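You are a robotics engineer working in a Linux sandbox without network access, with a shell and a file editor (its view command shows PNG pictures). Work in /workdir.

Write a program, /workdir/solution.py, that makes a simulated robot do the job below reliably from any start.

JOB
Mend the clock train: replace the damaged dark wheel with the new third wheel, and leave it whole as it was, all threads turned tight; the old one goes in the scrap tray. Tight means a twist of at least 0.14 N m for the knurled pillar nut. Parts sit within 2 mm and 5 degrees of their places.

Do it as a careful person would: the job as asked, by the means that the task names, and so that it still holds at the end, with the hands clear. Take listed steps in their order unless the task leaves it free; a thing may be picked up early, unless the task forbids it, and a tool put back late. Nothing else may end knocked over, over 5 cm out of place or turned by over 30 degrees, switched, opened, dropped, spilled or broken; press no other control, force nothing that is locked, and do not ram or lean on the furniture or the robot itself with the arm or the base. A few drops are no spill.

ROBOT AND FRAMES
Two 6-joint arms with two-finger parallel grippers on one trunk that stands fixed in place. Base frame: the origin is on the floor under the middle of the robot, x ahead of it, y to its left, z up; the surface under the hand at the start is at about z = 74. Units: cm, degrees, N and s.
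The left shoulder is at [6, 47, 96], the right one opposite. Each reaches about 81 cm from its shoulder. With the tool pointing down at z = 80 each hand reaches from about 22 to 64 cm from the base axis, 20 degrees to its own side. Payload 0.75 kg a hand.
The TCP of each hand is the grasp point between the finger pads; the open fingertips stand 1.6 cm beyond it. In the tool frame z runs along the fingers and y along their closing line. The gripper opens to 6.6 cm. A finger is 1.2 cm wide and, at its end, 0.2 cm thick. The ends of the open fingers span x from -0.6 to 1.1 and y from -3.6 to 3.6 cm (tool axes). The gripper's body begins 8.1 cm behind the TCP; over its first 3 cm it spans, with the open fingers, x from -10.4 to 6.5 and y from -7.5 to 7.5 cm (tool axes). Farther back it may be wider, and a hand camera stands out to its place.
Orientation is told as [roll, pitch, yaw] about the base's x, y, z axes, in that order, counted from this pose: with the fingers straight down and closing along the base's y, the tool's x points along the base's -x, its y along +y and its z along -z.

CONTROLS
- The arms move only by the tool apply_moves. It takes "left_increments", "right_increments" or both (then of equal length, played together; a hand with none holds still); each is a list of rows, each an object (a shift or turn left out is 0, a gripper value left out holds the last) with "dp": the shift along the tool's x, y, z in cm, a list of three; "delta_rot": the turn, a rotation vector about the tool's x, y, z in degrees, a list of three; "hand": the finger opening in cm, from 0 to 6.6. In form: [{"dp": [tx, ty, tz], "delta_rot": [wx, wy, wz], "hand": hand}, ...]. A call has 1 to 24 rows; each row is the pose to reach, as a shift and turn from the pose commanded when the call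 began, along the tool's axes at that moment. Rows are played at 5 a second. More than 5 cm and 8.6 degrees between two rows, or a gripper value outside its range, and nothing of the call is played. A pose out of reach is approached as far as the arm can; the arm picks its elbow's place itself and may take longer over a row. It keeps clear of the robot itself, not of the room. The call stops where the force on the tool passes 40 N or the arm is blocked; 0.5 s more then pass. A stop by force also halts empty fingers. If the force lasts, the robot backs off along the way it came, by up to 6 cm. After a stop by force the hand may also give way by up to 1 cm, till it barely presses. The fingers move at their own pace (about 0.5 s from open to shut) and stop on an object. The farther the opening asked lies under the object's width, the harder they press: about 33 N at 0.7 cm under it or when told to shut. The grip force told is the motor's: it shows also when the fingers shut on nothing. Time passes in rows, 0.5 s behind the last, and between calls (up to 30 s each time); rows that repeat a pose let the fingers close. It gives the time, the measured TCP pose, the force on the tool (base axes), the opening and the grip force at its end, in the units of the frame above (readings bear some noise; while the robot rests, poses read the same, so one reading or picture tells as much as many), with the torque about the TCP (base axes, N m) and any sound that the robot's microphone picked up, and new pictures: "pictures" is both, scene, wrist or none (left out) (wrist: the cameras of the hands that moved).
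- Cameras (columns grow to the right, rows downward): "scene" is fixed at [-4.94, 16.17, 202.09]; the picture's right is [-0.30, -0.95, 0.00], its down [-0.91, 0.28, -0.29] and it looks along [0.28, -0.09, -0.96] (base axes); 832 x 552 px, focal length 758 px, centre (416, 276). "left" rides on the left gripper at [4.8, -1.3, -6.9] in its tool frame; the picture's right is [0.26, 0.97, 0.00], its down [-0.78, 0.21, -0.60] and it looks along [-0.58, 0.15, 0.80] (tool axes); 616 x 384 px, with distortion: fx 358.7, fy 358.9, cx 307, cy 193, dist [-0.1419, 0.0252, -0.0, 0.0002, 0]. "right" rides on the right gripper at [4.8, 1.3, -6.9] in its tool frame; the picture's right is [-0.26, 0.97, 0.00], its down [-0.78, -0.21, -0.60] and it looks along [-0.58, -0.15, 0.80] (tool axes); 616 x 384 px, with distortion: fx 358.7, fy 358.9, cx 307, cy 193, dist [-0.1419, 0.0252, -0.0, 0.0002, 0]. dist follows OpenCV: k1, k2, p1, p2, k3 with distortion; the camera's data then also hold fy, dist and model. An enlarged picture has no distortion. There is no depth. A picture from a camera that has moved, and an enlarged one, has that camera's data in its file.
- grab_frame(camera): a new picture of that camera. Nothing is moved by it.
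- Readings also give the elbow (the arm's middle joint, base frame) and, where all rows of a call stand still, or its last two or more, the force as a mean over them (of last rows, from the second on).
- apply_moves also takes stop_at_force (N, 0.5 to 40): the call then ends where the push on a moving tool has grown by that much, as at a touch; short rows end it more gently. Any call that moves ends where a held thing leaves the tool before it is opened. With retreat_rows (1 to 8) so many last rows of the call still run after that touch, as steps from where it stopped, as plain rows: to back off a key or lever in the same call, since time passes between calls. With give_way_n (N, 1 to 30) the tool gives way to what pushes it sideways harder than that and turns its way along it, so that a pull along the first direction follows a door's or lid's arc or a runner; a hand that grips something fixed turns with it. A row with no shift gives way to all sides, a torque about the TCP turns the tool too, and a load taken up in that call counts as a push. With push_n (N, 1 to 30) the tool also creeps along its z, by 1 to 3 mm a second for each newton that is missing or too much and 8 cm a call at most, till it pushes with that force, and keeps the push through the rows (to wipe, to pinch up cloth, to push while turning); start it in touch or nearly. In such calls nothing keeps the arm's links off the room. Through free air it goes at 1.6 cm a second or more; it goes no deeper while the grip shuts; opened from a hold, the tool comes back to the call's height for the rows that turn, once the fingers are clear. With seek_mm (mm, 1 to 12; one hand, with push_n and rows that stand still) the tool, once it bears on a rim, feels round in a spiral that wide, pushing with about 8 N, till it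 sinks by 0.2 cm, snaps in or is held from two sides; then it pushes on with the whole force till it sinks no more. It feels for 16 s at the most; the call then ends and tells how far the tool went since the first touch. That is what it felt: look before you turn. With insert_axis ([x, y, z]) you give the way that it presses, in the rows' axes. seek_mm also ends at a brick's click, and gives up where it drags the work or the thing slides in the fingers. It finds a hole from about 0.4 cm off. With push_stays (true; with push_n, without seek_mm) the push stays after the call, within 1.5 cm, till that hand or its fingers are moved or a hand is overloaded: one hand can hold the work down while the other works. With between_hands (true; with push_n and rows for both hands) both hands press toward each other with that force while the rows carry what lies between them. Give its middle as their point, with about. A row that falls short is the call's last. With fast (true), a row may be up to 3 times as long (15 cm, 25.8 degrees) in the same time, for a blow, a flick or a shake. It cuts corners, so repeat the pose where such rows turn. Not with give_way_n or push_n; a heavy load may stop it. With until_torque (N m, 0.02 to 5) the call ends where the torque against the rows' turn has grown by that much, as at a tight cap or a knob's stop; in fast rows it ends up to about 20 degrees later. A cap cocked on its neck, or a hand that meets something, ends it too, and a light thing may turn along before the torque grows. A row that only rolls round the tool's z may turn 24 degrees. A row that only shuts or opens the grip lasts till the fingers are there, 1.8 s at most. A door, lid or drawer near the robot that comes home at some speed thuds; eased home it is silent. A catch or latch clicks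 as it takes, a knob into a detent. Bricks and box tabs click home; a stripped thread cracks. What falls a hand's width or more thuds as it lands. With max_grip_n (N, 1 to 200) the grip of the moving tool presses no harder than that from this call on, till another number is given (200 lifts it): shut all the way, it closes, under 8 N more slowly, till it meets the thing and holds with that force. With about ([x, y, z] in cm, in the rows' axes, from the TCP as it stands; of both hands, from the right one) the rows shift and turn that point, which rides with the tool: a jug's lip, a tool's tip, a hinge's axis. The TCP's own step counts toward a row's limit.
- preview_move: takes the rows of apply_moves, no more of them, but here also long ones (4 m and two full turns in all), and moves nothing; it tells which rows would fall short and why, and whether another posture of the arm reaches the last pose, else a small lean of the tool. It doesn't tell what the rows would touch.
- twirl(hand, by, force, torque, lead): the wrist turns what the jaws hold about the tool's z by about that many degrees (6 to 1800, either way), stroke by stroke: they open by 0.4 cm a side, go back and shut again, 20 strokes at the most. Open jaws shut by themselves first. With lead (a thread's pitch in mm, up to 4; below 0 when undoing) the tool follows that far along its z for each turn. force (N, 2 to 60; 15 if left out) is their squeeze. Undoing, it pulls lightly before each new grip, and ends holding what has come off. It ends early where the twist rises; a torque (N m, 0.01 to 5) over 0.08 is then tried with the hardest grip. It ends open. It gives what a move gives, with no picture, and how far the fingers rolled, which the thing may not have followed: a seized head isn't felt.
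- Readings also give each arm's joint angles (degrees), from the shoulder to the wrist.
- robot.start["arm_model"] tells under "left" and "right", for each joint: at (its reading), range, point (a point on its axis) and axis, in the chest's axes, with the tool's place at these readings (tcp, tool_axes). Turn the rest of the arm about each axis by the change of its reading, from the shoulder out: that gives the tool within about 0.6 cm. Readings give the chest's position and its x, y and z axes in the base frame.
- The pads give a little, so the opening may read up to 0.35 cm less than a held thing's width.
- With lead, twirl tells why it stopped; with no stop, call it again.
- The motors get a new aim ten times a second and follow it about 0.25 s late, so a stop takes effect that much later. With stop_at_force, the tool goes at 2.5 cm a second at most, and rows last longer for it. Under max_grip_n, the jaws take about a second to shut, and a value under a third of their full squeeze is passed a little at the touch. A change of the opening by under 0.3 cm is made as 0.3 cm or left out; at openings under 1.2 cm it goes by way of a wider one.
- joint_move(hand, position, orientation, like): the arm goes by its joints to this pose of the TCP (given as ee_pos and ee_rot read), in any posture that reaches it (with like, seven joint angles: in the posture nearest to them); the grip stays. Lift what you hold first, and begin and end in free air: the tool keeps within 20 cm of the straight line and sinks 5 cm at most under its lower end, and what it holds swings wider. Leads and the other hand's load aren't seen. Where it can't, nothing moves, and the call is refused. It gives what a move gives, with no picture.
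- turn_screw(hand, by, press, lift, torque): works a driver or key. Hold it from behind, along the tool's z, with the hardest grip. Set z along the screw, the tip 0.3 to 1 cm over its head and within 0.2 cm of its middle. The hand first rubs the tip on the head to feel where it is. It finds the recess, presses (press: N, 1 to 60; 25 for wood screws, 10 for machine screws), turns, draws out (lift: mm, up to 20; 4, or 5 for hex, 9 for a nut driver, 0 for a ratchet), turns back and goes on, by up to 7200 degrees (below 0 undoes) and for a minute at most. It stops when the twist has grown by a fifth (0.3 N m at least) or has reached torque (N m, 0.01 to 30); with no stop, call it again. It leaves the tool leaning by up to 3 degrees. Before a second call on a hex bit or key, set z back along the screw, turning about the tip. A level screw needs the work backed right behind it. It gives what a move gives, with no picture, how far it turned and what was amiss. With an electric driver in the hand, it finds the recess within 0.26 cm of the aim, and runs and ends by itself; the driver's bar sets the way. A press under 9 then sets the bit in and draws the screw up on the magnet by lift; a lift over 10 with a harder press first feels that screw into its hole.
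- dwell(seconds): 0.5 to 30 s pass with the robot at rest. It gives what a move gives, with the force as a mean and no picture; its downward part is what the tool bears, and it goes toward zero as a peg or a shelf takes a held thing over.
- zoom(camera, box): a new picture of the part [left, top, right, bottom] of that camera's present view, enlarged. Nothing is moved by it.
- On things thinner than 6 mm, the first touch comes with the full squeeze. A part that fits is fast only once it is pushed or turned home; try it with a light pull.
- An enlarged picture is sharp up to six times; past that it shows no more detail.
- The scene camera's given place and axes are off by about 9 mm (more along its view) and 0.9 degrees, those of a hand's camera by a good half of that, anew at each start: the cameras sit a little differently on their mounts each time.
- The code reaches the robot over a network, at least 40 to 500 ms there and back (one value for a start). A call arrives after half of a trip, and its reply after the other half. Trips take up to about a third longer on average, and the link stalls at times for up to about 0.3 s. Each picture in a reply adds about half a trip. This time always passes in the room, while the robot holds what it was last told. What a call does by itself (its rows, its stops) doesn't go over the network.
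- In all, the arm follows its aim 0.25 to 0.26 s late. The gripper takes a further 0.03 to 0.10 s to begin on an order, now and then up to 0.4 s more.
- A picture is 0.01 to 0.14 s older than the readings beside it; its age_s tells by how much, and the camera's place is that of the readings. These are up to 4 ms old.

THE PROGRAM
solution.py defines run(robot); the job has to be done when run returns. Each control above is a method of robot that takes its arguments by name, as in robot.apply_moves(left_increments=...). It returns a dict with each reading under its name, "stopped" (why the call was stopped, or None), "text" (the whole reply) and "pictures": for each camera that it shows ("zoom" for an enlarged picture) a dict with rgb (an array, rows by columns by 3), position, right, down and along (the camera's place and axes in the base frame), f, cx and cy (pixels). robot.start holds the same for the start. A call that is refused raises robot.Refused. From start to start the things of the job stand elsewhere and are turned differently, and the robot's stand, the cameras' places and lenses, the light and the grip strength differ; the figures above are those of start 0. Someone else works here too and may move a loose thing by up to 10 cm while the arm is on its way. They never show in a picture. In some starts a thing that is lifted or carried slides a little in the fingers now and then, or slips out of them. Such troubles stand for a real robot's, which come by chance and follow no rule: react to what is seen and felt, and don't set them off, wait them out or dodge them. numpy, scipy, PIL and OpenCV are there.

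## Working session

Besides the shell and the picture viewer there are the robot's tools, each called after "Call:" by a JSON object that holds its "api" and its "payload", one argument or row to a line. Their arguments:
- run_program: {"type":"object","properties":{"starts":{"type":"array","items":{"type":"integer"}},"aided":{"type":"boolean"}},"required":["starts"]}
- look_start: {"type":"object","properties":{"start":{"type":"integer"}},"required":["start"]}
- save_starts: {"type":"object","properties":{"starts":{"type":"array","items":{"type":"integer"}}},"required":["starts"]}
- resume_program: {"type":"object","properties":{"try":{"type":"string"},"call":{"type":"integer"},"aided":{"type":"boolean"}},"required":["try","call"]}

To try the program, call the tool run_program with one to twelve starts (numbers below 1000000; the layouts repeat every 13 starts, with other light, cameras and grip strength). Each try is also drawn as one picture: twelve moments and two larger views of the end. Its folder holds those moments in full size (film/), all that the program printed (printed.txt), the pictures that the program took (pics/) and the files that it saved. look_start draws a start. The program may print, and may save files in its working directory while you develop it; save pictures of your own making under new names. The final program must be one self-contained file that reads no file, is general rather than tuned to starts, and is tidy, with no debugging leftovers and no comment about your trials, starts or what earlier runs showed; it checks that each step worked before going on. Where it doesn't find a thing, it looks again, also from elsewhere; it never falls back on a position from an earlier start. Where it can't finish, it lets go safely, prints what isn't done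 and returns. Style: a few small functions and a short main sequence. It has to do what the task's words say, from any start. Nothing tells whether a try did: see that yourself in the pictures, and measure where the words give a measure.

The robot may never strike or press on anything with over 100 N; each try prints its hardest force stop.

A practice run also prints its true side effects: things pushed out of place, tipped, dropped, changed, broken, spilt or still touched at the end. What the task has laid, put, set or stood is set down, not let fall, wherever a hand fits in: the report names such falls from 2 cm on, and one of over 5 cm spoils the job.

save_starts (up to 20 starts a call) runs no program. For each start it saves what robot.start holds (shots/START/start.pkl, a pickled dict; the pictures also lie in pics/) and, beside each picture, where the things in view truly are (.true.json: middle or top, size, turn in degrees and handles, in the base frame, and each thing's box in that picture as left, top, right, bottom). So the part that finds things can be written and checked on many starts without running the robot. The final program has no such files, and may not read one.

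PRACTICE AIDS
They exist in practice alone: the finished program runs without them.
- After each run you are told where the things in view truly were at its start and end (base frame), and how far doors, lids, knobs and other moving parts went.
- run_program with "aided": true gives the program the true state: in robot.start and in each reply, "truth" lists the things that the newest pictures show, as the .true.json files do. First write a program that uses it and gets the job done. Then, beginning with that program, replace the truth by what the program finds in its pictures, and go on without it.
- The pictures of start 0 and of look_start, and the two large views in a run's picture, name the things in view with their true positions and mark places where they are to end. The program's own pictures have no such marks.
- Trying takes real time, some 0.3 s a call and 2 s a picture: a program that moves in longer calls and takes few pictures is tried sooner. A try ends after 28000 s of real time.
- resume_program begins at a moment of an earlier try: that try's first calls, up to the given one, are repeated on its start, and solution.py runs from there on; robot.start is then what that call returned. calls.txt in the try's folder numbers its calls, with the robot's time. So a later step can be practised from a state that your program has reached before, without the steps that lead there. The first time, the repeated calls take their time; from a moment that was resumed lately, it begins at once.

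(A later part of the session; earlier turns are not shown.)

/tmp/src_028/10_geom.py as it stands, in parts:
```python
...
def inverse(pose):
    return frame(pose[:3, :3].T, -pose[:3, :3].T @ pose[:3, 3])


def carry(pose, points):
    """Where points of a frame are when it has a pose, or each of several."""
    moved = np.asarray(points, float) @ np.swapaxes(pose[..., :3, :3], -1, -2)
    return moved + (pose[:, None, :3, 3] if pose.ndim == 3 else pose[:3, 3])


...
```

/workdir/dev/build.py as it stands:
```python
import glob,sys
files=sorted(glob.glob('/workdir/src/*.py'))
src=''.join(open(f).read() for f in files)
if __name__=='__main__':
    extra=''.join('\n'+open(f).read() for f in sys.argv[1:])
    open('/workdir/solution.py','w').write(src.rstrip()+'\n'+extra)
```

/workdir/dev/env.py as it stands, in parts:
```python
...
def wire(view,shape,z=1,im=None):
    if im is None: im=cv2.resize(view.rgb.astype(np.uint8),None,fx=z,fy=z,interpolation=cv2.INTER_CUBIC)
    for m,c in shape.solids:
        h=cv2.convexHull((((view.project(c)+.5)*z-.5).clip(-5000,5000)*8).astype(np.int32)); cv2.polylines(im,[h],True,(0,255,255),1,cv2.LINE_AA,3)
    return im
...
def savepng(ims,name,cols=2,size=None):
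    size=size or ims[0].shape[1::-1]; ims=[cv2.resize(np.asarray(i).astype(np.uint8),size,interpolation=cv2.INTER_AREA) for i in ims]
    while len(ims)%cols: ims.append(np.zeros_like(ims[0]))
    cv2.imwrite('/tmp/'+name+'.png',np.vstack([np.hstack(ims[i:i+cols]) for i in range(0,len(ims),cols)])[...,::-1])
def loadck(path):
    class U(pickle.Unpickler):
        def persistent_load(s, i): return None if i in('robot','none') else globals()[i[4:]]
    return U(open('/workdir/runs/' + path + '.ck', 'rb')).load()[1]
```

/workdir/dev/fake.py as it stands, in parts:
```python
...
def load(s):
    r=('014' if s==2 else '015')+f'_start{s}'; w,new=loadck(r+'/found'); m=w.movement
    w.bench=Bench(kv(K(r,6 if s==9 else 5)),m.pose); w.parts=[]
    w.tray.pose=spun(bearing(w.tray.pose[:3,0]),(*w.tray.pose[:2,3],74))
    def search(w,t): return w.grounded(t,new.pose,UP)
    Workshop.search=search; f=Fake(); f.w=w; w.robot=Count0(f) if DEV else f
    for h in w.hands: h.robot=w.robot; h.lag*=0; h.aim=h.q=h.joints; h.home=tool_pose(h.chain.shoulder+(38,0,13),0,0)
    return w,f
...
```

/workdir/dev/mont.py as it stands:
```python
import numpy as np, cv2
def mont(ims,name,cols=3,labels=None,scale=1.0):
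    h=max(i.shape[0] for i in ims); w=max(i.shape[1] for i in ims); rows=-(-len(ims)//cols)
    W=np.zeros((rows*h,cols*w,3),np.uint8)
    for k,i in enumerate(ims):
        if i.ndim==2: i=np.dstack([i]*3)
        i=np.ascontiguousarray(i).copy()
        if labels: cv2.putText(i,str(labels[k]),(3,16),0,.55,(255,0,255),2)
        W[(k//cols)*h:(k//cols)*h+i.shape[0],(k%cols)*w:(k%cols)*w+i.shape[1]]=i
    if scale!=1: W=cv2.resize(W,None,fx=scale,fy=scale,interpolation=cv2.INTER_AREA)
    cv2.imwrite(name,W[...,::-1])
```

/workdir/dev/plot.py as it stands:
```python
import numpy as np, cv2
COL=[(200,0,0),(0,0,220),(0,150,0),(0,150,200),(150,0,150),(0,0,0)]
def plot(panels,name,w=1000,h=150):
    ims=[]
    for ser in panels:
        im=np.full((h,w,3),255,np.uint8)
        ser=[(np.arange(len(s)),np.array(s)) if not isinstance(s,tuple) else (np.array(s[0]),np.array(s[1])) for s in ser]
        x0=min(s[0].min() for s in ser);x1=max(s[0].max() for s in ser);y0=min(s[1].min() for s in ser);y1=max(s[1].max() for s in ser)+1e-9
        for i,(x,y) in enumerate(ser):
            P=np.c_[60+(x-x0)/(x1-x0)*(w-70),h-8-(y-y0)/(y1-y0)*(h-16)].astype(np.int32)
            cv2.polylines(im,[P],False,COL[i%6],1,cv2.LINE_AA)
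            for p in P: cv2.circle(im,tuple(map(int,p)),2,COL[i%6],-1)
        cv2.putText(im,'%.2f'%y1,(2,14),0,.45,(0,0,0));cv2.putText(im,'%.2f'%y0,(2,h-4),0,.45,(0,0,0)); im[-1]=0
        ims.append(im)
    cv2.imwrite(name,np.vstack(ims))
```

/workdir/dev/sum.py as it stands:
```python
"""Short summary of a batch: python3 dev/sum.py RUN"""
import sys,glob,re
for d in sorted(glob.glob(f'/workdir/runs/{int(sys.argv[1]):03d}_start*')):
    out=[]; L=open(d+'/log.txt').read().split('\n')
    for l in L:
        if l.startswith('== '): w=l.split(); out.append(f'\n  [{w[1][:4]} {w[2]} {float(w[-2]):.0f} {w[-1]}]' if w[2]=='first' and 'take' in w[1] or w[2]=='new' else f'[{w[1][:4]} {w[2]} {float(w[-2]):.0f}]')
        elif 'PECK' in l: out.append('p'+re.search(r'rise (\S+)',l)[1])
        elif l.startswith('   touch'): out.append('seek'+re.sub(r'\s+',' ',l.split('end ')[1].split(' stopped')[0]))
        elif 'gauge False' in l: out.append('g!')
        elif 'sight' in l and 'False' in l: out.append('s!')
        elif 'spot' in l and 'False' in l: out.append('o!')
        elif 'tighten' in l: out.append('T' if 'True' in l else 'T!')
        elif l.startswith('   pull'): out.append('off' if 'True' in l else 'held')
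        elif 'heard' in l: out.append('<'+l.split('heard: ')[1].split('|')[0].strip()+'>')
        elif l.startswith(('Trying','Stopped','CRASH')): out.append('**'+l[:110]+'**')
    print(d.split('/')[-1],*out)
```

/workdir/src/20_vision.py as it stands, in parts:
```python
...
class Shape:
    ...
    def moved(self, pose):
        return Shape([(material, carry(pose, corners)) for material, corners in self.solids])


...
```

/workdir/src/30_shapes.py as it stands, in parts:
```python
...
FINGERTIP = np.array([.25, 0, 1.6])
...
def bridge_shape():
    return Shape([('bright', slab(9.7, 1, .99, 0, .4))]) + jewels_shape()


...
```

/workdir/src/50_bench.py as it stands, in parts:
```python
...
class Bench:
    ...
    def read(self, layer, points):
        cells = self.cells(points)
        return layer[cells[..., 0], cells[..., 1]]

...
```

Call:
{"api": "run_program", "payload": {
  "starts": [30,31,32,33,34,35,36,37,38,39,41,42],
  "aided": true
}}

```text
start 30: the program ran to its end; ended at 719 s after 368 calls; force stops 0; side effects: none; picture: runs/030_start30/film.png
truly, at the start (base frame, cm): spring barrel middle [38.5, 8.2, 78.9], turned -90.0 degrees; centre wheel middle [38.5, 4.5, 78.9], turned -90.0 degrees; third wheel middle [28.4, 9.8, 75.7], turned 100.0 degrees; escape wheel middle [38.5, -1.6, 78.9], turned -90.0 degrees; train bridge middle [38.5, 4.0, 81.8], turned -90.0 degrees; knurled pillar nut middle [38.5, 12.7, 82.7], turned -90.0 degrees; knurled pillar nut middle [38.5, -4.7, 82.7], turned -90.0 degrees; damaged dark wheel middle [38.5, 1.2, 78.9], turned -90.0 degrees; scrap top [42.8, -13.3, 74.4], turned -91.0 degrees; wheel block middle [36.0, 23.0, 75.0], turned -90.0 degrees; scrap tray middle [42.8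, -13.3, 75.2], turned -91.0 degrees; leaflet middle [66.9, 10.4, 87.3], turned -98.0 degrees; sweep hand middle [25.5, 43.5, 76.1], turned -90.0 degrees; glazed clock bezel middle [42.0, 54.5, 74.7], turned -90.0 degrees
truly, at the end (base frame, cm): spring barrel middle [38.5, 8.2, 78.9], turned -90.0 degrees; centre wheel middle [38.5, 4.5, 78.9], turned -90.0 degrees; third wheel middle [38.5, 1.2, 78.9], turned 30.0 degrees; escape wheel middle [38.5, -1.6, 78.9], turned -158.0 degrees; train bridge middle [38.5, 4.0, 81.8], turned -90.0 degrees; knurled pillar nut middle [38.5, 12.7, 82.7], turned -95.0 degrees; knurled pillar nut middle [38.5, -4.7, 82.7], turned -30.0 degrees; damaged dark wheel middle [43.0, -13.1, 76.1], turned 154.0 degrees; scrap top [42.8, -13.3, 74.4], turned -91.0 degrees; glazed clock bezel middle [42.0, 54.5, 74.7], turned -90.0 degrees; long clock hand middle [25.9, 49.0, 76.0], turned -90.0 degrees; sweep hand middle [25.5, 43.5, 76.1], turned -90.0 degrees; hour stud middle [27.9, 59.8, 76.1], turned -90.0 degrees; short clock hand middle [25.0, 54.5, 76.0], turned -90.0 degrees; hands board middle [25.7, 53.0, 75.0], turned -90.0 degrees; hour stud middle [23.5, 59.8, 76.1], turned -90.0 degrees

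start 31: the program ran to its end; ended at 350 s after 170 calls; force stops 0; side effects: none; picture: runs/030_start31/film.png
truly, at the start (base frame, cm): spring barrel middle [38.5, -1.8, 78.9], turned -90.0 degrees; centre wheel middle [38.5, -5.5, 78.9], turned -90.0 degrees; third wheel middle [33.7, 23.4, 75.7], turned 78.0 degrees; escape wheel middle [38.5, -11.6, 78.9], turned -90.0 degrees; train bridge middle [38.5, -6.0, 81.8], turned -90.0 degrees; knurled pillar nut middle [38.5, 2.7, 82.7], turned -90.0 degrees; knurled pillar nut middle [38.5, -14.7, 82.7], turned -90.0 degrees; damaged dark wheel middle [38.5, -8.7, 78.9], turned -90.0 degrees; scrap top [35.5, -26.5, 74.4], turned -90.0 degrees; wheel block middle [36.0, 13.0, 75.0], turned -90.0 degrees; scrap tray middle [35.5, -26.5, 75.2], turned -90.0 degrees; sweep hand middle [25.5, 33.5, 76.1], turned -90.0 degrees; long clock hand middle [25.8, 39.0, 76.0], turned -90.0 degrees
truly, at the end (base frame, cm): spring barrel middle [38.5, -1.8, 78.9], turned -90.0 degrees; centre wheel middle [38.7, -5.2, 78.9], turned -82.0 degrees; third wheel middle [33.7, 23.4, 75.7], turned 78.0 degrees; escape wheel middle [38.5, -12.1, 78.9], turned -90.0 degrees; train bridge middle [31.4, -6.9, 74.2], turned -94.0 degrees; knurled pillar nut middle [26.8, 3.7, 74.7], turned -13.0 degrees; knurled pillar nut middle [27.3, -14.1, 74.7], turned -27.0 degrees; damaged dark wheel middle [38.5, -8.7, 78.9], turned -90.0 degrees; scrap top [35.5, -26.5, 74.4], turned -90.0 degrees; glazed clock bezel middle [42.0, 44.5, 74.7], turned -90.0 degrees; hour stud middle [27.9, 49.8, 76.1], turned -90.0 degrees; wooden clock case middle [42.8, 63.5, 75.1], turned -90.0 degrees; short clock hand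 middle [24.9, 44.5, 76.0], turned -90.0 degrees; leaflet middle [66.3, 63.5, 87.3], turned -90.0 degrees; hour stud middle [23.5, 49.8, 76.1], turned -90.0 degrees; long clock hand middle [25.8, 39.0, 76.0], turned -90.0 degrees
Trying again: the train bridge slipped out of the fingers.
 Stopped: the train bridge could not be picked up. Not done: take out the train bridge, take out the escape wheel, scrap the damaged wheel, fit the new

start 32: the program ran to its end; ended at 826 s after 349 calls; force stops 0; side effects: none; picture: runs/030_start32/film.png
truly, at the start (base frame, cm): spring barrel middle [38.5, 8.2, 78.9], turned -90.0 degrees; centre wheel middle [38.5, 4.5, 78.9], turned -90.0 degrees; third wheel middle [47.5, 6.8, 75.7], turned -34.0 degrees; escape wheel middle [38.5, -1.6, 78.9], turned -90.0 degrees; train bridge middle [38.5, 4.0, 81.8], turned -90.0 degrees; knurled pillar nut middle [38.5, 12.7, 82.7], turned -90.0 degrees; knurled pillar nut middle [38.5, -4.7, 82.7], turned -90.0 degrees; damaged dark wheel middle [38.5, 1.2, 78.9], turned -90.0 degrees; scrap top [35.5, -16.5, 74.4], turned -90.0 degrees; wheel block middle [36.0, 23.0, 75.0], turned -90.0 degrees; scrap tray middle [35.5, -16.5, 75.2], turned -90.0 degrees; leaflet middle [67.4, 8.0, 87.3], turned -86.0 degrees; sweep hand middle [25.5, 43.5, 76.1], turned -90.0 degrees; long clock hand middle [25.9, 49.0, 76.0], turned -90.0 degrees
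truly, at the end (base frame, cm): spring barrel middle [38.5, 8.2, 78.9], turned -90.0 degrees; centre wheel middle [38.5, 4.5, 78.9], turned -90.0 degrees; third wheel middle [38.5, 1.3, 78.9], turned 34.0 degrees; escape wheel middle [38.5, -1.6, 78.9], turned -55.0 degrees; train bridge middle [38.5, 4.0, 81.8], turned -90.0 degrees; knurled pillar nut middle [38.5, 12.7, 82.7], turned -11.0 degrees; knurled pillar nut middle [38.5, -4.7, 82.7], turned 15.0 degrees; damaged dark wheel middle [31.7, -19.3, 76.1], turned -39.0 degrees; scrap top [35.5, -16.5, 74.4], turned -90.0 degrees; glazed clock bezel middle [42.0, 54.5, 74.7], turned -90.0 degrees; long clock hand middle [25.9, 49.0, 76.0], turned -90.0 degrees; sweep hand middle [25.5, 43.5, 76.1], turned -90.0 degrees; hands board middle [25.7, 53.0, 75.0], turned -90.0 degrees; wheel block middle [36.0, 23.0, 75.0], turned -90.0 degrees

start 33: the program ran to its end; ended at 864 s after 410 calls; force stops 0; side effects: none; picture: runs/030_start33/film.png
truly, at the start (base frame, cm): spring barrel middle [50.7, -10.8, 78.9], turned -135.0 degrees; centre wheel middle [48.1, -13.5, 78.9], turned -135.0 degrees; third wheel middle [42.4, -2.4, 75.7], turned -130.0 degrees; escape wheel middle [43.8, -17.8, 78.9], turned -135.0 degrees; train bridge middle [47.7, -13.8, 81.8], turned -135.0 degrees; knurled pillar nut middle [53.9, -7.6, 82.7], turned -135.0 degrees; knurled pillar nut middle [41.6, -19.9, 82.7], turned -135.0 degrees; damaged dark wheel middle [45.8, -15.8, 78.9], turned -135.0 degrees; scrap top [36.9, -27.3, 74.4], turned 47.0 degrees; scrap tray middle [36.9, -27.3, 75.2], turned 47.0 degrees; leaflet middle [73.2, -25.6, 87.3], turned -136.0 degrees; wheel block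 middle [59.4, 1.4, 75.0], turned -135.0 degrees
truly, at the end (base frame, cm): spring barrel middle [50.7, -10.8, 78.9], turned -135.0 degrees; centre wheel middle [48.1, -13.5, 78.9], turned -135.0 degrees; third wheel middle [45.8, -15.7, 78.9], turned 5.0 degrees; escape wheel middle [43.8, -17.7, 78.9], turned -131.0 degrees; train bridge middle [47.7, -13.8, 81.8], turned -135.0 degrees; knurled pillar nut middle [53.9, -7.6, 82.7], turned -146.0 degrees; knurled pillar nut middle [41.6, -19.9, 82.7], turned -74.0 degrees; damaged dark wheel middle [38.4, -24.8, 76.1], turned 73.0 degrees; scrap top [36.9, -27.3, 74.4], turned 47.0 degrees; scrap tray middle [36.9, -27.3, 75.2], turned 47.0 degrees

start 34: the program ran to its end; ended at 318 s after 198 calls; force stops 0; side effects: none; picture: runs/030_start34/film.png
truly, at the start (base frame, cm): spring barrel middle [50.7, -10.8, 78.9], turned -135.0 degrees; centre wheel middle [48.1, -13.5, 78.9], turned -135.0 degrees; third wheel middle [32.9, -16.9, 75.7], turned -64.0 degrees; escape wheel middle [43.8, -17.8, 78.9], turned -135.0 degrees; train bridge middle [47.7, -13.8, 81.8], turned -135.0 degrees; knurled pillar nut middle [53.9, -7.6, 82.7], turned -135.0 degrees; knurled pillar nut middle [41.6, -19.9, 82.7], turned -135.0 degrees; damaged dark wheel middle [45.8, -15.8, 78.9], turned -135.0 degrees; scrap top [31.1, -26.2, 74.4], turned -135.0 degrees; leaflet middle [59.1, -30.3, 87.3], turned -133.0 degrees; wheel block middle [59.4, 1.4, 75.0], turned -135.0 degrees; scrap tray middle [31.1, -26.2, 75.2], turned -135.0 degrees; sweep hand middle [66.5, 23.3, 76.1], turned -135.0 degrees
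truly, at the end (base frame, cm): spring barrel middle [50.7, -10.8, 78.9], turned -135.0 degrees; centre wheel middle [48.1, -13.5, 78.9], turned -135.0 degrees; third wheel middle [32.9, -16.9, 75.7], turned -64.0 degrees; escape wheel middle [43.8, -17.8, 78.9], turned -135.0 degrees; train bridge middle [47.7, -13.8, 81.8], turned -135.0 degrees; knurled pillar nut middle [81.3, 6.1, 75.1], turned -141.0 degrees; knurled pillar nut middle [41.6, -19.9, 82.7], turned -135.0 degrees; damaged dark wheel middle [45.8, -15.8, 78.9], turned -135.0 degrees; scrap top [31.1, -26.2, 74.4], turned -135.0 degrees; leaflet middle [59.1, -30.3, 87.3], turned -133.0 degrees; scrap tray middle [31.1, -26.2, 75.2], turned -135.0 degrees
Trying again: the first pillar nut is not between the fingers.
 Trying again: the first pillar nut is not between the fingers.
 Stopped: the first pillar nut could not be picked up. Not done: take out the first pillar nut, take out the second pillar nut, take out the train brid

start 35: the program ran to its end; ended at 645 s after 370 calls; force stops 0; side effects: none; picture: runs/030_start35/film.png
truly, at the start (base frame, cm): spring barrel middle [50.7, -10.8, 78.9], turned -135.0 degrees; centre wheel middle [48.1, -13.5, 78.9], turned -135.0 degrees; third wheel middle [38.3, -9.0, 75.7], turned -97.0 degrees; escape wheel middle [43.8, -17.8, 78.9], turned -135.0 degrees; train bridge middle [47.7, -13.8, 81.8], turned -135.0 degrees; knurled pillar nut middle [53.9, -7.6, 82.7], turned -135.0 degrees; knurled pillar nut middle [41.6, -19.9, 82.7], turned -135.0 degrees; damaged dark wheel middle [45.8, -15.8, 78.9], turned -135.0 degrees; scrap top [36.3, -27.9, 74.4], turned 133.0 degrees; scrap tray middle [36.3, -27.9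, 75.2], turned 133.0 degrees; wheel block middle [59.4, 1.4, 75.0], turned -135.0 degrees; sweep hand middle [66.5, 23.3, 76.1], turned -135.0 degrees; leaflet middle [73.2, -24.6, 87.3], turned -150.0 degrees
truly, at the end (base frame, cm): spring barrel middle [50.7, -10.8, 78.9], turned -135.0 degrees; centre wheel middle [48.1, -13.5, 78.9], turned -135.0 degrees; third wheel middle [45.8, -15.8, 78.9], turned 2.0 degrees; escape wheel middle [43.8, -17.8, 78.9], turned -146.0 degrees; train bridge middle [47.7, -13.8, 81.8], turned -135.0 degrees; knurled pillar nut middle [53.9, -7.6, 83.2], turned -96.0 degrees; knurled pillar nut middle [41.6, -19.9, 82.7], turned -56.0 degrees; damaged dark wheel middle [36.4, -27.9, 76.1], turned 121.0 degrees; scrap top [36.3, -27.9, 74.4], turned 133.0 degrees; scrap tray middle [36.3, -27.9, 75.2], turned 133.0 degrees
Stopped: the first pillar nut is out of reach. Not done: fit the first pillar nut.

start 36: the program ran to its end; ended at 916 s after 499 calls; force stops 0; side effects: none; picture: runs/030_start36/film.png
truly, at the start (base frame, cm): spring barrel middle [54.2, -7.3, 78.9], turned -135.0 degrees; centre wheel middle [51.6, -9.9, 78.9], turned -135.0 degrees; third wheel middle [51.5, 0.7, 75.8], turned 143.0 degrees; escape wheel middle [47.3, -14.2, 78.9], turned -135.0 degrees; train bridge middle [51.3, -10.3, 81.8], turned -135.0 degrees; knurled pillar nut middle [57.4, -4.1, 82.7], turned -135.0 degrees; knurled pillar nut middle [45.1, -16.4, 82.7], turned -135.0 degrees; damaged dark wheel middle [49.3, -12.2, 78.9], turned -135.0 degrees; scrap top [34.6, -22.6, 74.4], turned -135.0 degrees; scrap tray middle [34.6, -22.6, 75.2], turned -135.0 degrees; wheel block middle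 [62.9, 4.9, 75.0], turned -135.0 degrees; leaflet middle [70.8, -20.6, 87.3], turned -127.0 degrees
truly, at the end (base frame, cm): spring barrel middle [54.2, -7.3, 78.9], turned -135.0 degrees; centre wheel middle [51.6, -9.9, 78.9], turned -135.0 degrees; third wheel middle [49.3, -12.2, 78.9], turned -87.0 degrees; escape wheel middle [47.3, -14.2, 78.9], turned 170.0 degrees; train bridge middle [51.2, -10.3, 81.8], turned -135.0 degrees; knurled pillar nut middle [57.4, -4.1, 82.7], turned -95.0 degrees; knurled pillar nut middle [45.1, -16.4, 82.7], turned -86.0 degrees; damaged dark wheel middle [32.9, -24.6, 76.1], turned -111.0 degrees; scrap top [34.6, -22.6, 74.4], turned -135.0 degrees; scrap tray middle [34.6, -22.6, 75.2], turned -135.0 degrees

start 37: the program ran to its end; ended at 743 s after 370 calls; force stops 0; side effects: none; picture: runs/030_start37/film.png
truly, at the start (base frame, cm): spring barrel middle [38.5, 8.2, 78.9], turned -90.0 degrees; centre wheel middle [38.5, 4.5, 78.9], turned -90.0 degrees; third wheel middle [43.9, 7.3, 76.9], turned 176.0 degrees; escape wheel middle [38.5, -1.6, 78.9], turned -90.0 degrees; train bridge middle [38.5, 4.0, 81.8], turned -90.0 degrees; knurled pillar nut middle [38.5, 12.7, 82.7], turned -90.0 degrees; knurled pillar nut middle [38.5, -4.7, 82.7], turned -90.0 degrees; damaged dark wheel middle [38.5, 1.2, 78.9], turned -90.0 degrees; scrap top [35.5, -16.5, 74.4], turned -90.0 degrees; scrap tray middle [35.5, -16.5, 75.2], turned -90.0 degrees; wheel block middle [36.0, 23.0, 75.0], turned -90.0 degrees; leaflet middle [62.0, 15.7, 87.3], turned -85.0 degrees; sweep hand middle [25.5, 43.5, 76.1], turned -90.0 degrees
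truly, at the end (base frame, cm): spring barrel middle [38.5, 8.2, 78.9], turned -90.0 degrees; centre wheel middle [38.5, 4.5, 78.9], turned -90.0 degrees; third wheel middle [38.5, 1.2, 78.9], turned -50.0 degrees; escape wheel middle [38.5, -1.6, 78.9], turned -31.0 degrees; train bridge middle [38.5, 4.0, 81.8], turned -90.0 degrees; knurled pillar nut middle [38.5, 12.7, 82.7], turned -8.0 degrees; knurled pillar nut middle [38.5, -4.7, 82.7], turned -37.0 degrees; damaged dark wheel middle [35.6, -16.4, 76.1], turned -116.0 degrees; scrap top [35.5, -16.5, 74.4], turned -90.0 degrees; glazed clock bezel middle [42.0, 54.5, 74.7], turned -90.0 degrees; long clock hand middle [25.9, 49.0, 76.0], turned -90.0 degrees; sweep hand middle [25.5, 43.5, 76.1], turned -90.0 degrees; hour stud middle [27.9, 59.8, 76.1], turned -90.0 degrees; short clock hand middle [25.0, 54.5, 76.0], turned -90.0 degrees; hands board middle [25.7, 53.0, 75.0], turned -90.0 degrees; hour stud middle [23.5, 59.8, 76.1], turned -90.0 degrees

start 38: the program ran to its end; ended at 848 s after 412 calls; force stops 0; side effects: none; picture: runs/030_start38/film.png
truly, at the start (base frame, cm): spring barrel middle [38.5, 8.2, 78.9], turned -90.0 degrees; centre wheel middle [38.5, 4.5, 78.9], turned -90.0 degrees; third wheel middle [48.9, 17.0, 75.7], turned 48.0 degrees; escape wheel middle [38.5, -1.6, 78.9], turned -90.0 degrees; train bridge middle [38.5, 4.0, 81.8], turned -90.0 degrees; knurled pillar nut middle [38.5, 12.7, 82.7], turned -90.0 degrees; knurled pillar nut middle [38.5, -4.7, 82.7], turned -90.0 degrees; damaged dark wheel middle [38.5, 1.2, 78.9], turned -90.0 degrees; scrap top [35.5, -16.5, 74.4], turned -90.0 degrees; wheel block middle [36.0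, 23.0, 75.0], turned -90.0 degrees; scrap tray middle [35.5, -16.5, 75.2], turned -90.0 degrees; leaflet middle [65.9, 5.2, 87.3], turned -97.0 degrees; sweep hand middle [25.5, 43.5, 76.1], turned -90.0 degrees; glazed clock bezel middle [42.0, 54.5, 74.7], turned -90.0 degrees
truly, at the end (base frame, cm): spring barrel middle [38.5, 8.2, 78.9], turned -90.0 degrees; centre wheel middle [38.5, 4.5, 78.9], turned -90.0 degrees; third wheel middle [38.5, 1.3, 78.9], turned 67.0 degrees; escape wheel middle [38.5, -1.6, 78.9], turned -154.0 degrees; train bridge middle [38.5, 4.0, 81.8], turned -90.0 degrees; knurled pillar nut middle [38.5, 12.7, 82.7], turned -9.0 degrees; knurled pillar nut middle [38.5, -4.7, 82.7], turned -37.0 degrees; damaged dark wheel middle [35.6, -16.4, 76.1], turned -116.0 degrees; scrap top [35.5, -16.5, 74.4], turned -90.0 degrees; glazed clock bezel middle [42.0, 54.5, 74.7], turned -90.0 degrees; long clock hand middle [25.9, 49.0, 76.0], turned -90.0 degrees; sweep hand middle [25.5, 43.5, 76.1], turned -90.0 degrees; short clock hand middle [25.0, 54.5, 76.0], turned -90.0 degrees; hands board middle [25.7, 53.0, 75.0], turned -90.0 degrees; wheel block middle [36.0, 23.0, 75.0], turned -90.0 degrees; leaflet middle [66.4, 73.5, 87.3], turned -90.0 degrees
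Trying again: the train bridge slipped out of the fingers.

start 39: the program ran to its end; ended at 984 s after 463 calls; force stops 0; side effects: none; picture: runs/030_start39/film.png
truly, at the start (base frame, cm): spring barrel middle [38.5, 8.2, 78.9], turned -90.0 degrees; centre wheel middle [38.5, 4.5, 78.9], turned -90.0 degrees; third wheel middle [30.8, 16.9, 75.7], turned 88.0 degrees; escape wheel middle [38.5, -1.6, 78.9], turned -90.0 degrees; train bridge middle [38.5, 4.0, 81.8], turned -90.0 degrees; knurled pillar nut middle [38.5, 12.7, 82.7], turned -90.0 degrees; knurled pillar nut middle [38.5, -4.7, 82.7], turned -90.0 degrees; damaged dark wheel middle [38.5, 1.2, 78.9], turned -90.0 degrees; scrap top [35.5, -16.5, 74.4], turned -90.0 degrees; scrap tray middle [35.5, -16.5, 75.2], turned -90.0 degrees; wheel block middle [36.0, 23.0, 75.0], turned -90.0 degrees; leaflet middle [60.8, 6.8, 87.3], turned -101.0 degrees; sweep hand middle [25.5, 43.5, 76.1], turned -90.0 degrees; long clock hand middle [25.9, 49.0, 76.0], turned -90.0 degrees
truly, at the end (base frame, cm): spring barrel middle [38.5, 8.2, 78.9], turned -90.0 degrees; centre wheel middle [38.5, 4.5, 78.9], turned -90.0 degrees; third wheel middle [38.5, 1.3, 78.9], turned -33.0 degrees; escape wheel middle [38.5, -1.6, 78.9], turned 63.0 degrees; train bridge middle [38.5, 4.0, 81.8], turned -90.0 degrees; knurled pillar nut middle [38.5, 12.7, 82.7], turned -29.0 degrees; knurled pillar nut middle [38.5, -4.7, 82.7], turned -26.0 degrees; damaged dark wheel middle [35.5, -16.4, 76.1], turned -175.0 degrees; scrap top [35.5, -16.5, 74.4], turned -90.0 degrees; glazed clock bezel middle [42.0, 54.5, 74.7], turned -90.0 degrees; long clock hand middle [25.9,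 49.0, 76.0], turned -90.0 degrees; sweep hand middle [25.5, 43.5, 76.1], turned -90.0 degrees; short clock hand middle [25.0, 54.5, 76.0], turned -90.0 degrees; hands board middle [25.7, 53.0, 75.0], turned -90.0 degrees; wheel block middle [36.0, 23.0, 75.0], turned -90.0 degrees; wooden clock case middle [42.9, 73.5, 75.1], turned -90.0 degrees
Trying again: the train bridge slipped out of the fingers.

start 41: the program ran to its end; ended at 872 s after 546 calls; force stops 0; side effects: none; picture: runs/030_start41/film.png
truly, at the start (base frame, cm): spring barrel middle [54.2, -7.3, 78.9], turned -135.0 degrees; centre wheel middle [51.6, -9.9, 78.9], turned -135.0 degrees; third wheel middle [50.6, 18.2, 75.7], turned 56.0 degrees; escape wheel middle [47.3, -14.2, 78.9], turned -135.0 degrees; train bridge middle [51.3, -10.3, 81.8], turned -135.0 degrees; knurled pillar nut middle [57.4, -4.1, 82.7], turned -135.0 degrees; knurled pillar nut middle [45.1, -16.4, 82.7], turned -135.0 degrees; damaged dark wheel middle [49.3, -12.2, 78.9], turned -135.0 degrees; scrap top [34.6, -22.6, 74.4], turned -135.0 degrees; scrap tray middle [34.6, -22.6, 75.2], turned -135.0 degrees; wheel block middle [55.7, 10.5, 75.0], turned -129.0 degrees; leaflet middle [72.5, -24.0, 87.3], turned -151.0 degrees
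truly, at the end (base frame, cm): spring barrel middle [54.2, -7.3, 78.9], turned -135.0 degrees; centre wheel middle [51.6, -9.9, 78.9], turned -135.0 degrees; third wheel middle [49.3, -12.2, 78.9], turned 1.0 degrees; escape wheel middle [47.3, -14.2, 78.9], turned 169.0 degrees; train bridge middle [51.3, -10.3, 81.8], turned -135.0 degrees; knurled pillar nut middle [59.6, -5.7, 76.9], turned -117.0 degrees; knurled pillar nut middle [45.1, -16.4, 82.7], turned -72.0 degrees; damaged dark wheel middle [34.8, -22.8, 76.1], turned -89.0 degrees; scrap top [34.6, -22.6, 74.4], turned -135.0 degrees; scrap tray middle [34.6, -22.6, 75.2], turned -135.0 degrees; leaflet middle [72.5, -24.0, 87.3], turned -151.0 degrees
Trying again: the first pillar nut slipped out of the fingers.
 Trying again: the first pillar nut is not between the fingers.
 Stopped: the first pillar nut could not be picked up. Not done: fit the first pillar nut.

start 42: the program ran to its end; ended at 363 s after 225 calls; force stops 1, the hardest at 47 N; side effects: none; picture: runs/030_start42/film.png
truly, at the start (base frame, cm): spring barrel middle [54.2, -7.3, 78.9], turned -135.0 degrees; centre wheel middle [51.6, -9.9, 78.9], turned -135.0 degrees; third wheel middle [49.4, 7.2, 75.7], turned -51.0 degrees; escape wheel middle [47.3, -14.2, 78.9], turned -135.0 degrees; train bridge middle [51.3, -10.3, 81.8], turned -135.0 degrees; knurled pillar nut middle [57.4, -4.1, 82.7], turned -135.0 degrees; knurled pillar nut middle [45.1, -16.4, 82.7], turned -135.0 degrees; damaged dark wheel middle [49.3, -12.2, 78.9], turned -135.0 degrees; scrap top [34.6, -22.6, 74.4], turned -135.0 degrees; scrap tray middle [34.6, -22.6, 75.2], turned -135.0 degrees; leaflet middle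 [69.8, -27.8, 87.3], turned -116.0 degrees; wheel block middle [62.9, 4.9, 75.0], turned -135.0 degrees
truly, at the end (base frame, cm): spring barrel middle [54.2, -7.3, 78.9], turned -135.0 degrees; centre wheel middle [51.6, -9.9, 78.9], turned -135.0 degrees; third wheel middle [49.4, 7.2, 75.7], turned -51.0 degrees; escape wheel middle [47.3, -14.2, 78.9], turned -135.0 degrees; train bridge middle [51.3, -10.3, 81.8], turned -135.0 degrees; knurled pillar nut middle [57.4, -4.1, 83.3], turned 49.0 degrees; knurled pillar nut middle [45.1, -16.4, 82.7], turned -135.0 degrees; damaged dark wheel middle [49.3, -12.2, 78.9], turned -135.0 degrees; scrap top [34.6, -22.6, 74.4], turned -135.0 degrees; leaflet middle [69.8, -27.8, 87.3], turned -116.0 degrees; scrap tray middle [34.6, -22.6, 75.2], turned -135.0 degrees; sweep hand middle [70.0, 26.9, 76.1], turned -135.0 degrees
Trying again: the first pillar nut slipped out of the fingers.
 Trying again: the first pillar nut is not between the fingers.
 Trying again: the first pillar nut is not between the fingers.
 Stopped: the first pillar nut keeps slipping away. Not done: take out the first pillar nut, take out the second pillar nut, take out the train bridge,
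```

```bash
cd /workdir; python3 dev/sum.py 30 | sed 's/\(o! \)\{3,\}/o!.. /g; s/ [sg]!//g; s/seek\[[^]]*\] dt [0-9.]*/seek/g' | cut -c1-620
```

```text
030_start30 
  [take first 29 16:23] off [take second 123] off [take train 223] [take escape 251] [scra damaged 298] 
  [fit new 333 16:35] p0.19 [fit escape 368] p0.04 [fit train 408] p0.11 [fit second 450] seek held T [fit first 590] seek held T
030_start31 
  [take first 27 16:23] off [take second 133] off [take train 230] **Trying again: the train bridge slipped out of the fingers.** o!.. **Stopped: the train bridge could not be picked up. Not done: take out the train bridge, take out the escape whe**
030_start32 
  [take first 34 16:23] off [take second 144] off [take train 265] [take escape 301] [scra damaged 334] 
  [fit new 379 16:37] p0.22 [fit escape 424] p0.01 [fit train 471] p0.11 [fit second 514] seek held T [fit first 666] seek held T
030_start33 
  [take first 29 16:23] off [take second 184] off [take train 284] [take escape 309] [scra damaged 346] 
  [fit new 385 16:38] p0.18 [fit escape 438] p0.66 p0.01 [fit train 499] p0.08 [fit second 544] seek held T [fit first 678] seek held T
030_start34 
  [take first 24 16:22] **Trying again: the first pillar nut is not between the fingers.** o!.. **Trying again: the first pillar nut is not between the fingers.** o!.. **Stopped: the first pillar nut could not be picked up. Not done: take out the first pillar nut, take out the se**
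030_start35 
  [take first 24 16:23] held off [take second 165] off [take train 254] [take escape 275] [scra damaged 300] 
  [fit new 330 16:36] p0.74 p0.08 [fit escape 382] p0.69 p-0.06 [fit train 424] p0.08 [fit second 456] seek held T [fit first 579] seek held **Stopped: the first pillar nut is out of reach. Not done: fit the first pillar nut.**
030_start36 
  [take first 25 16:22] held off [take second 194] off [take train 287] [take escape 306] [scra damaged 329] 
  [fit new 361 16:36] p0.61 p0.14 [fit escape 496] p0.06 [fit train 528] p0.04 [fit second 565] seek held T [fit first 692] seek held T
030_start37 o!.. 
  [take first 28 16:23] off [take second 132] off [take train 238] [take escape 270] [scra damaged 300] 
  [fit new 340 16:35] p0.14 [fit escape 380] p0.67 p0.03 [fit train 431] p0.11 [fit second 472] seek held T [fit first 606] seek held T
030_start38 
  [take first 27 16:23] off [take second 127] off [take train 229] **Trying again: the train bridge slipped out of the fingers.** o!.. [take escape 324] [scra damaged 359] 
  [fit new 391 16:37] o!.. p0.20 [fit escape 488] p0.00 [fit train 530] p0.07 [fit second 576] seek held T [fit first 703] seek held T
030_start39 
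  [take first 30 16:24] off [take second 135] off [take train 243] [take escape 277] [scra damaged 309] 
  [fit new 356 16:36] p0.17 [fit escape 434] p0.72 p-0.00 [fit train 553] **Trying again: the train bridge slipped out of the fingers.** p-0.02 [fit second 630] o! seek held T! T [fit first 816] seek held T! T
030_start41 
  [take first 24 16:23] held off [take second 192] off [take train 280] [take escape 304] [scra damaged 329] 
  [fit new 360 16:37] p0.18 [fit escape 436] p0.03 [fit train 470] p1.25 p0.15 [fit second 512] seek held T [fit first 633] seek off **Trying again: the first pillar nut slipped out of the fingers.** o!.. **Trying again: the first pillar nut is not between the fingers.** o!.. **Stopped: the first pillar nut could not be picked up. Not done: fit the first pillar nut.**
030_start42 
  [take first 24 16:22] held held off **Trying again: the first pillar nut slipped out of the fingers.** o!.. **Trying again: the first pillar nut is not between the fingers.** o!.. **Trying again: the first pillar nut is not between the fingers.** o!.. **Stopped: the first pillar nut keeps slipping away. Not done: take out the first pillar nut, take out the secon**
```

```bash
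cd /workdir && for s in 31 38; do awk '/== take_out train/{f=1} /== take_out escape/{f=0} f' runs/030_start$s/log.txt | grep -v "spot.*False\|rest" | cut -c1-150 | sed 's/  */ /g' | head -16; echo; done; awk '/== fit train/{f=1} /== fit second/{f=0} f' runs/030_start39/log.txt | cut -c1-150 | sed 's/  */ /g' | head -9; cat > dev/plays.py <<'E'
exec(open('/workdir/dev/env.py').read())
def plays(run):
    out=[]; f=open(f'/workdir/runs/{run}/plays.pkl','rb')
    while True:
        try: out.append(pickle.load(f))
        except EOFError: return out
def show(run,t0,t1,ref=None):
    for p in plays(run):
        if t0<=p['t']<=t1:
            tip=carry(p['p1'],FINGERTIP); tip=tip if ref is None else carry(inverse(ref),tip)
            print('%.1f'%p['t'],'/'.join(p['who'][:2]),len(p['aims']),p['gap'] if p['gap'] is not None else '',tip,'F',p['F1'],'lag',(p['aim1']-p['q1'])[:3],(p['stopped'] or '')[:40])
E
cat > /tmp/a.py <<'E'
exec(open('/workdir/dev/plays.py').read())
for r,t0 in (('030_start31',232),('030_start38',231),('030_start30',225)):
    w=loadck(r+'/take_out1'); show(r,t0,t0+13,w.parts[2].seat); print()
E
python3 /tmp/a.py
```

```text
== take_out train bridge t 229.6 16:31
 sight k16 r t 233.2 True [ 0.19 -0.07 -0.07 -0.22 -0.03 0.07] sup 0.75 n 278 sd [0.02 0.02 0.03]
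 settle True [-0.08 0.01 0.01] [0.05 0.31 0.02] dt 0.0
 >> stopped in row 3 (right hand): the held thing left the tool
 stay [0.04 0.07 0.03] dt 0.9 F [ 2.1 2.2 -0.2]
Trying again: the train bridge slipped out of the fingers.
 sight k36 r t 300.2 True [ 0.01 0.14 0.03 -0.26 0.07 -0.1 ] sup 0.52 n 188 sd [0.04 0.04 0.04]
 settle True [-0.02 0.02 -0.09] [ 0.4 0.3 -0.23] dt 1.7
 sight k37 r t 310.7 True [-0. 0.05 0.01 -0.19 0.01 -0.04] sup 0.52 n 189 sd [0.04 0.04 0.04]
 settle True [-0.05 -0. 0.06] [0.14 0.11 0.3 ] dt 0.0
 sight k38 r t 319.3 True [-0. 0.03 0.01 -0.06 0.01 -0.06] sup 0.51 n 183 sd [0.04 0.04 0.04]
 settle True [-0.03 -0.04 0.01] [ 0.07 -0.07 0.08] dt 0.0
 sight k39 r t 327.9 True [ 0.01 0. -0. -0.03 -0.06 -0. ] sup 0.49 n 176 sd [0.04 0.05 0.04]
 settle True [ 0.08 -0.04 0. ] [-0.07 -0.14 -0.21] dt 0.0
 sight k40 r t 336.7 True [-0.03 0. -0.01 -0.02 0.06 0.04] sup 0.51 n 180 sd [0.05 0.09 0.04]
 settle True [ 0.05 0.01 -0.01] [ 0.12 -0.07 -0.17] dt 0.0

== take_out train bridge t 229.0 16:31
 sight k16 l t 238.7 True [ 0.23 0.1 -0.03 0.13 -0.09 -0.04] sup 0.72 n 309 sd [0.02 0.02 0.03]
 settle True [-0.04 0.05 -0.07] [0.19 0.14 0.1 ] dt 1.9
 >> stopped in row 5 (left hand): the held thing left the tool
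 stay [ 0.06 -0.07 0.01] dt 0.9 F [ 3.6 -2.6 0.5]
Trying again: the train bridge slipped out of the fingers.
 sight k36 l t 304.0 True [-0.02 -0.02 0.01 0. -0.16 -0.02] sup 0.71 n 307 sd [0.02 0.02 0.02]
 settle True [0.01 0.06 0.05] [-0.01 0.19 0.18] dt 0.0
 sight k37 l t 311.5 True [ 0.01 0. -0.01 0.04 0. 0. ] sup 0.96 n 141 sd [0.06 0.1 0.03]
 gauge True [ 0.05 -0.01 -0.02 -0.19 5.87 -0.86] at [ 0.23 -0.01 1.27] sup 1.00 n 60 tilt 6.6 err(tool) [ 0.07 0.07 -0.06] tilt 6
 sight k38 l t 314.8 True [-0.05 0.01 0.22 -0.04 0.1 0.01] sup 0.99 n 107 sd [0.08 0.23 0.05]
 sight k39 l t 323.6 True [ 0.01 0.01 0.06 -0.02 -0.04 0.04] sup 1.00 n 104 sd [0.07 0.21 0.05]
 spot k40 train bridge True [26.8 8.1 74.66] az -119 tilt 1 sup 0.80 n 193 cpu 0.4
CHECKPOINT take_out2 call 145 t 323.6

== fit train bridge t 553.3 16:45
 sight k65 l t 557.3 True [-0.07 0.08 0.12 0.35 0.07 0.21] sup 0.96 n 251 sd [0.05 0.1 0.06]
 spot k66 train bridge True [28.47 3.52 74.46] az -60 tilt 1 sup 0.81 n 204 cpu 0.4
 settle True [0.04 0.1 0.04] [ 0.32 0.03 -0.3 ] dt 0.0
 sight k67 l t 567.8 True [-0.03 -0.01 0.06 0.03 -0.02 0.04] sup 0.97 n 140 sd [0.06 0.1 0.07]
 gauge True [-0.03 -0. 0.01 -0.03 -0.24 -0.1 ] at [ 0.3 -0. 1.69] sup 1.00 n 58 tilt 0.7 err(tool) [-0.17 0.09 0.2 ] tilt 0
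CHECKPOINT held2 call 283 t 567.8
 >> stopped in row 6 (left hand): the held thing left the tool
 stay [ 0.05 -0.09 -0.02] dt 1.0 F [ 0.3 -1.5 0.1]
233.2 line/close_on 2 3.4 [ 0.21 -0.03  2.19] F [0.5 0.9 1.8] lag [ 0.2  -0.55 -0.02] 
234.7 line/close_on 4  [-0.01 -0.08 -0.24] F [0.8 1.2 0.9] lag [-0.03 -0.63  0.18] 
236.2 grip/close_on 2 0 [ 0.01  0.02 -0.26] F [1.1 2.  6.8] lag [ 0.04 -0.52 -0.11] 
237.5 line/take 5  [ 0.02 -0.07  0.87] F [ 0.9  1.7 -4.2] lag [-0.16 -2.48 -0.42] 
239.2 line/lift 3  [ 0.06 -0.24  3.79] F [ 2.1  2.2 -0.2] lag [-0.1  -1.41 -0.17] 
241.4 grip/back_off 2 2 [ 0.13 -0.18  3.76] F [ 2.5  2.5 -0.4] lag [-0.1  -1.42 -0.2 ] 
242.8 line/back_off 2  [ 0.27 -0.3   4.53] F [ 0.2  1.6 -2.2] lag [-0.1  -1.98 -0.76] 
243.8 travel/park 17  [40.6   5.43 25.68] F [ 1.3 -0.3 -0.2] lag [-0.14 -1.08 -0.87] 

234.3 travel/come_over 18 3.4 [-0.17 -0.33  3.76] F [-0.8  1.8  0.6] lag [-0.11 -0.09 -1.43] 
238.7 line/close_on 2 3.4 [-0.15 -0.02  2.1 ] F [ 0.6 -0.2  1.5] lag [ 0.13 -0.55 -0.1 ] 
240.2 line/close_on 4  [-0.14  0.   -0.38] F [0.4 0.2 2. ] lag [ 0.12 -0.59 -0.02] 
241.7 settle/close_on 1  [-0.06 -0.05 -0.49] F [ 0.7 -0.3 -0.8] lag [ 0.07 -1.19 -0.66] 
242.7 settle/close_on 1  [-0.05 -0.04 -0.42] F [ 1.2 -0.4  0. ] lag [ 0.09 -1.34 -0.58] 
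243.6 grip/close_on 2 0 [ 0.    0.01 -0.42] F [-0.4 -0.4 -0.2] lag [ 0.06 -1.33 -0.61] 

227.3 travel/come_over 18 3.4 [-0.2  -0.27  3.71] F [-3.9  4.4 -0.1] lag [-0.13 -0.76 -0.55] 
231.6 line/close_on 2 3.4 [ 0.02 -0.    2.23] F [-0.2 -0.3  1.5] lag [ 0.3  -0.4  -0.39] 
232.8 line/close_on 4  [ 0.12  0.03 -0.29] F [ 0.6 -0.4  1. ] lag [-0.12 -0.78  0.34] 
234.2 settle/close_on 1  [-0.08 -0.06 -0.58] F [ 1.6 -3.2 -1.9] lag [ 0.06 -2.28 -0.21] 
235.0 settle/close_on 1  [ 0.06 -0.05 -0.32] F [ 2.1 -4.  -1.4] lag [-0.02 -2.06 -0.6 ] 
235.8 grip/close_on 2 0 [ 0.09 -0.01 -0.22] F [ 3.  -4.8  0.2] lag [-0.02 -1.97 -0.58] 
237.0 line/take 5  [ 0.09 -0.05  0.88] F [ 1.6 -1.8 -3.9] lag [-0.03 -2.85 -0.23] 
```

```bash
cd /workdir && cat > /tmp/a.py <<'E'
exec(open('/workdir/dev/plays.py').read())
w=loadck('030_start38/take_out1'); show('030_start38',243,247,w.parts[2].seat); show('030_start38',307,312,w.parts[2].seat); print()
show('030_start39',560,573)
ims=[]
for n in (17,19): 
    k=K('030_start31',n); print(k['tag'],k.get('name'),k['place'] if 'place' in k else '',[(t['name'][:6],t.get('centre'),t.get('yaw'),t.get('tilt')) for t in k['truth'] if 'bridge' in t['name'] or 'wheel' in t['name'] and 'block' not in t['name']]); ims.append(wire(kv(k),bridge_shape().moved(k['fitpose'])))
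ims[1]=kv(K('030_start31',36)).rgb
savepng(ims,'a',2,(760,480))
E
python3 /tmp/a.py;  awk '/== take_out train/{f=1} f' runs/030_start31/log.txt | grep "spot" | head -5 | cut -c1-120
```

```text
243.6 grip/close_on 2 0 [ 0.    0.01 -0.42] F [-0.4 -0.4 -0.2] lag [ 0.06 -1.33 -0.61] 
244.9 line/take 5  [-0.05 -0.01  0.77] F [ 3.6 -2.6  0.5] lag [ 0.11 -1.26 -0.27] 
307.1 grip/close_on 2 0 [-0.07  0.04 -0.31] F [ 1.5 -0.3  5.6] lag [ 0.35 -0.49 -0.1 ] 
308.4 line/take 5  [-0.08 -0.04  0.64] F [ 2.5 -3.2 -3.9] lag [ 0.   -2.59 -0.49] 
310.2 line/lift 3  [-0.28 -0.37  3.22] F [ 0.1 -0.6 -3.5] lag [ 0.01 -1.97 -1.75] 
311.5 travel/lay 10  [ -4.37 -11.29  -3.52] F [ 0.5 -1.   0. ] lag [ 0.1  -0.37 -0.49] 

561.2 line/close_on 4  [28.58  3.53 74.08] F [-0.3  2.2 15.2] lag [0.19 0.15 0.2 ] 
562.8 grip/close_on 2 0 [28.62  3.42 74.08] F [ 0.3  0.7 13. ] lag [0.17 0.15 0.21] 
564.5 line/take 5  [28.55  3.62 75.39] F [ 0.2  0.1 -2.2] lag [ 0.1  -2.19 -0.69] 
566.3 line/lift 3  [28.56  3.55 77.93] F [-0.4 -0.5 -3.3] lag [ 0.03 -2.08 -0.96] 
567.8 travel/come_over 10  [34.86  3.39 86.16] F [ 0.3 -1.5  0.1] lag [ 0.05 -1.21 -0.48] 
572.0 grip/back_off 2 2 [34.91  3.47 86.18] F [-0.1  1.1 -0.5] lag [ 0.03 -1.21 -0.43] 
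spot train bridge [31.46 -6.89 74.2 ] [('centre', [38.5, -5.5, 78.9], -90.0, 0), ('third ', [33.7, 23.4, 75.7], 78.0, 60), ('escape', [38.5, -12.1, 78.9], -90.0, 10), ('train ', [31.4, -6.9, 74.2], -94.0, 180), ('damage', [38.5, -8.7, 78.9], -90.0, 0)]
spot train bridge [ 63.67 -14.04  74.2 ] [('centre', [38.5, -5.5, 78.9], -90.0, 0), ('third ', [33.7, 23.4, 75.7], 78.0, 60), ('escape', [38.5, -12.1, 78.9], -90.0, 10), ('train ', [31.4, -6.9, 74.2], -94.0, 180), ('damage', [38.5, -8.7, 78.9], -90.0, 0)]
  spot k17 train bridge False [31.46 -7.18 74.2 ] az -94 tilt 0 sup 0.76 n 253 cpu 0.5
  spot k18 train bridge False [31.35 -8.51 74.29] az 86 tilt 0 sup 0.57 n 190 cpu 0.5
  spot k19 train bridge False [ 60.56 -13.69  74.14] az -99 tilt 0 sup 0.24 n 84 cpu 0.5
  spot k20 train bridge False [61.19  0.08 73.79] az 72 tilt 0 sup 0.34 n 112 cpu 0.5
  spot k21 train bridge False [65.61 12.86 74.24] az -177 tilt 0 sup 0.29 n 94 cpu 0.5
```

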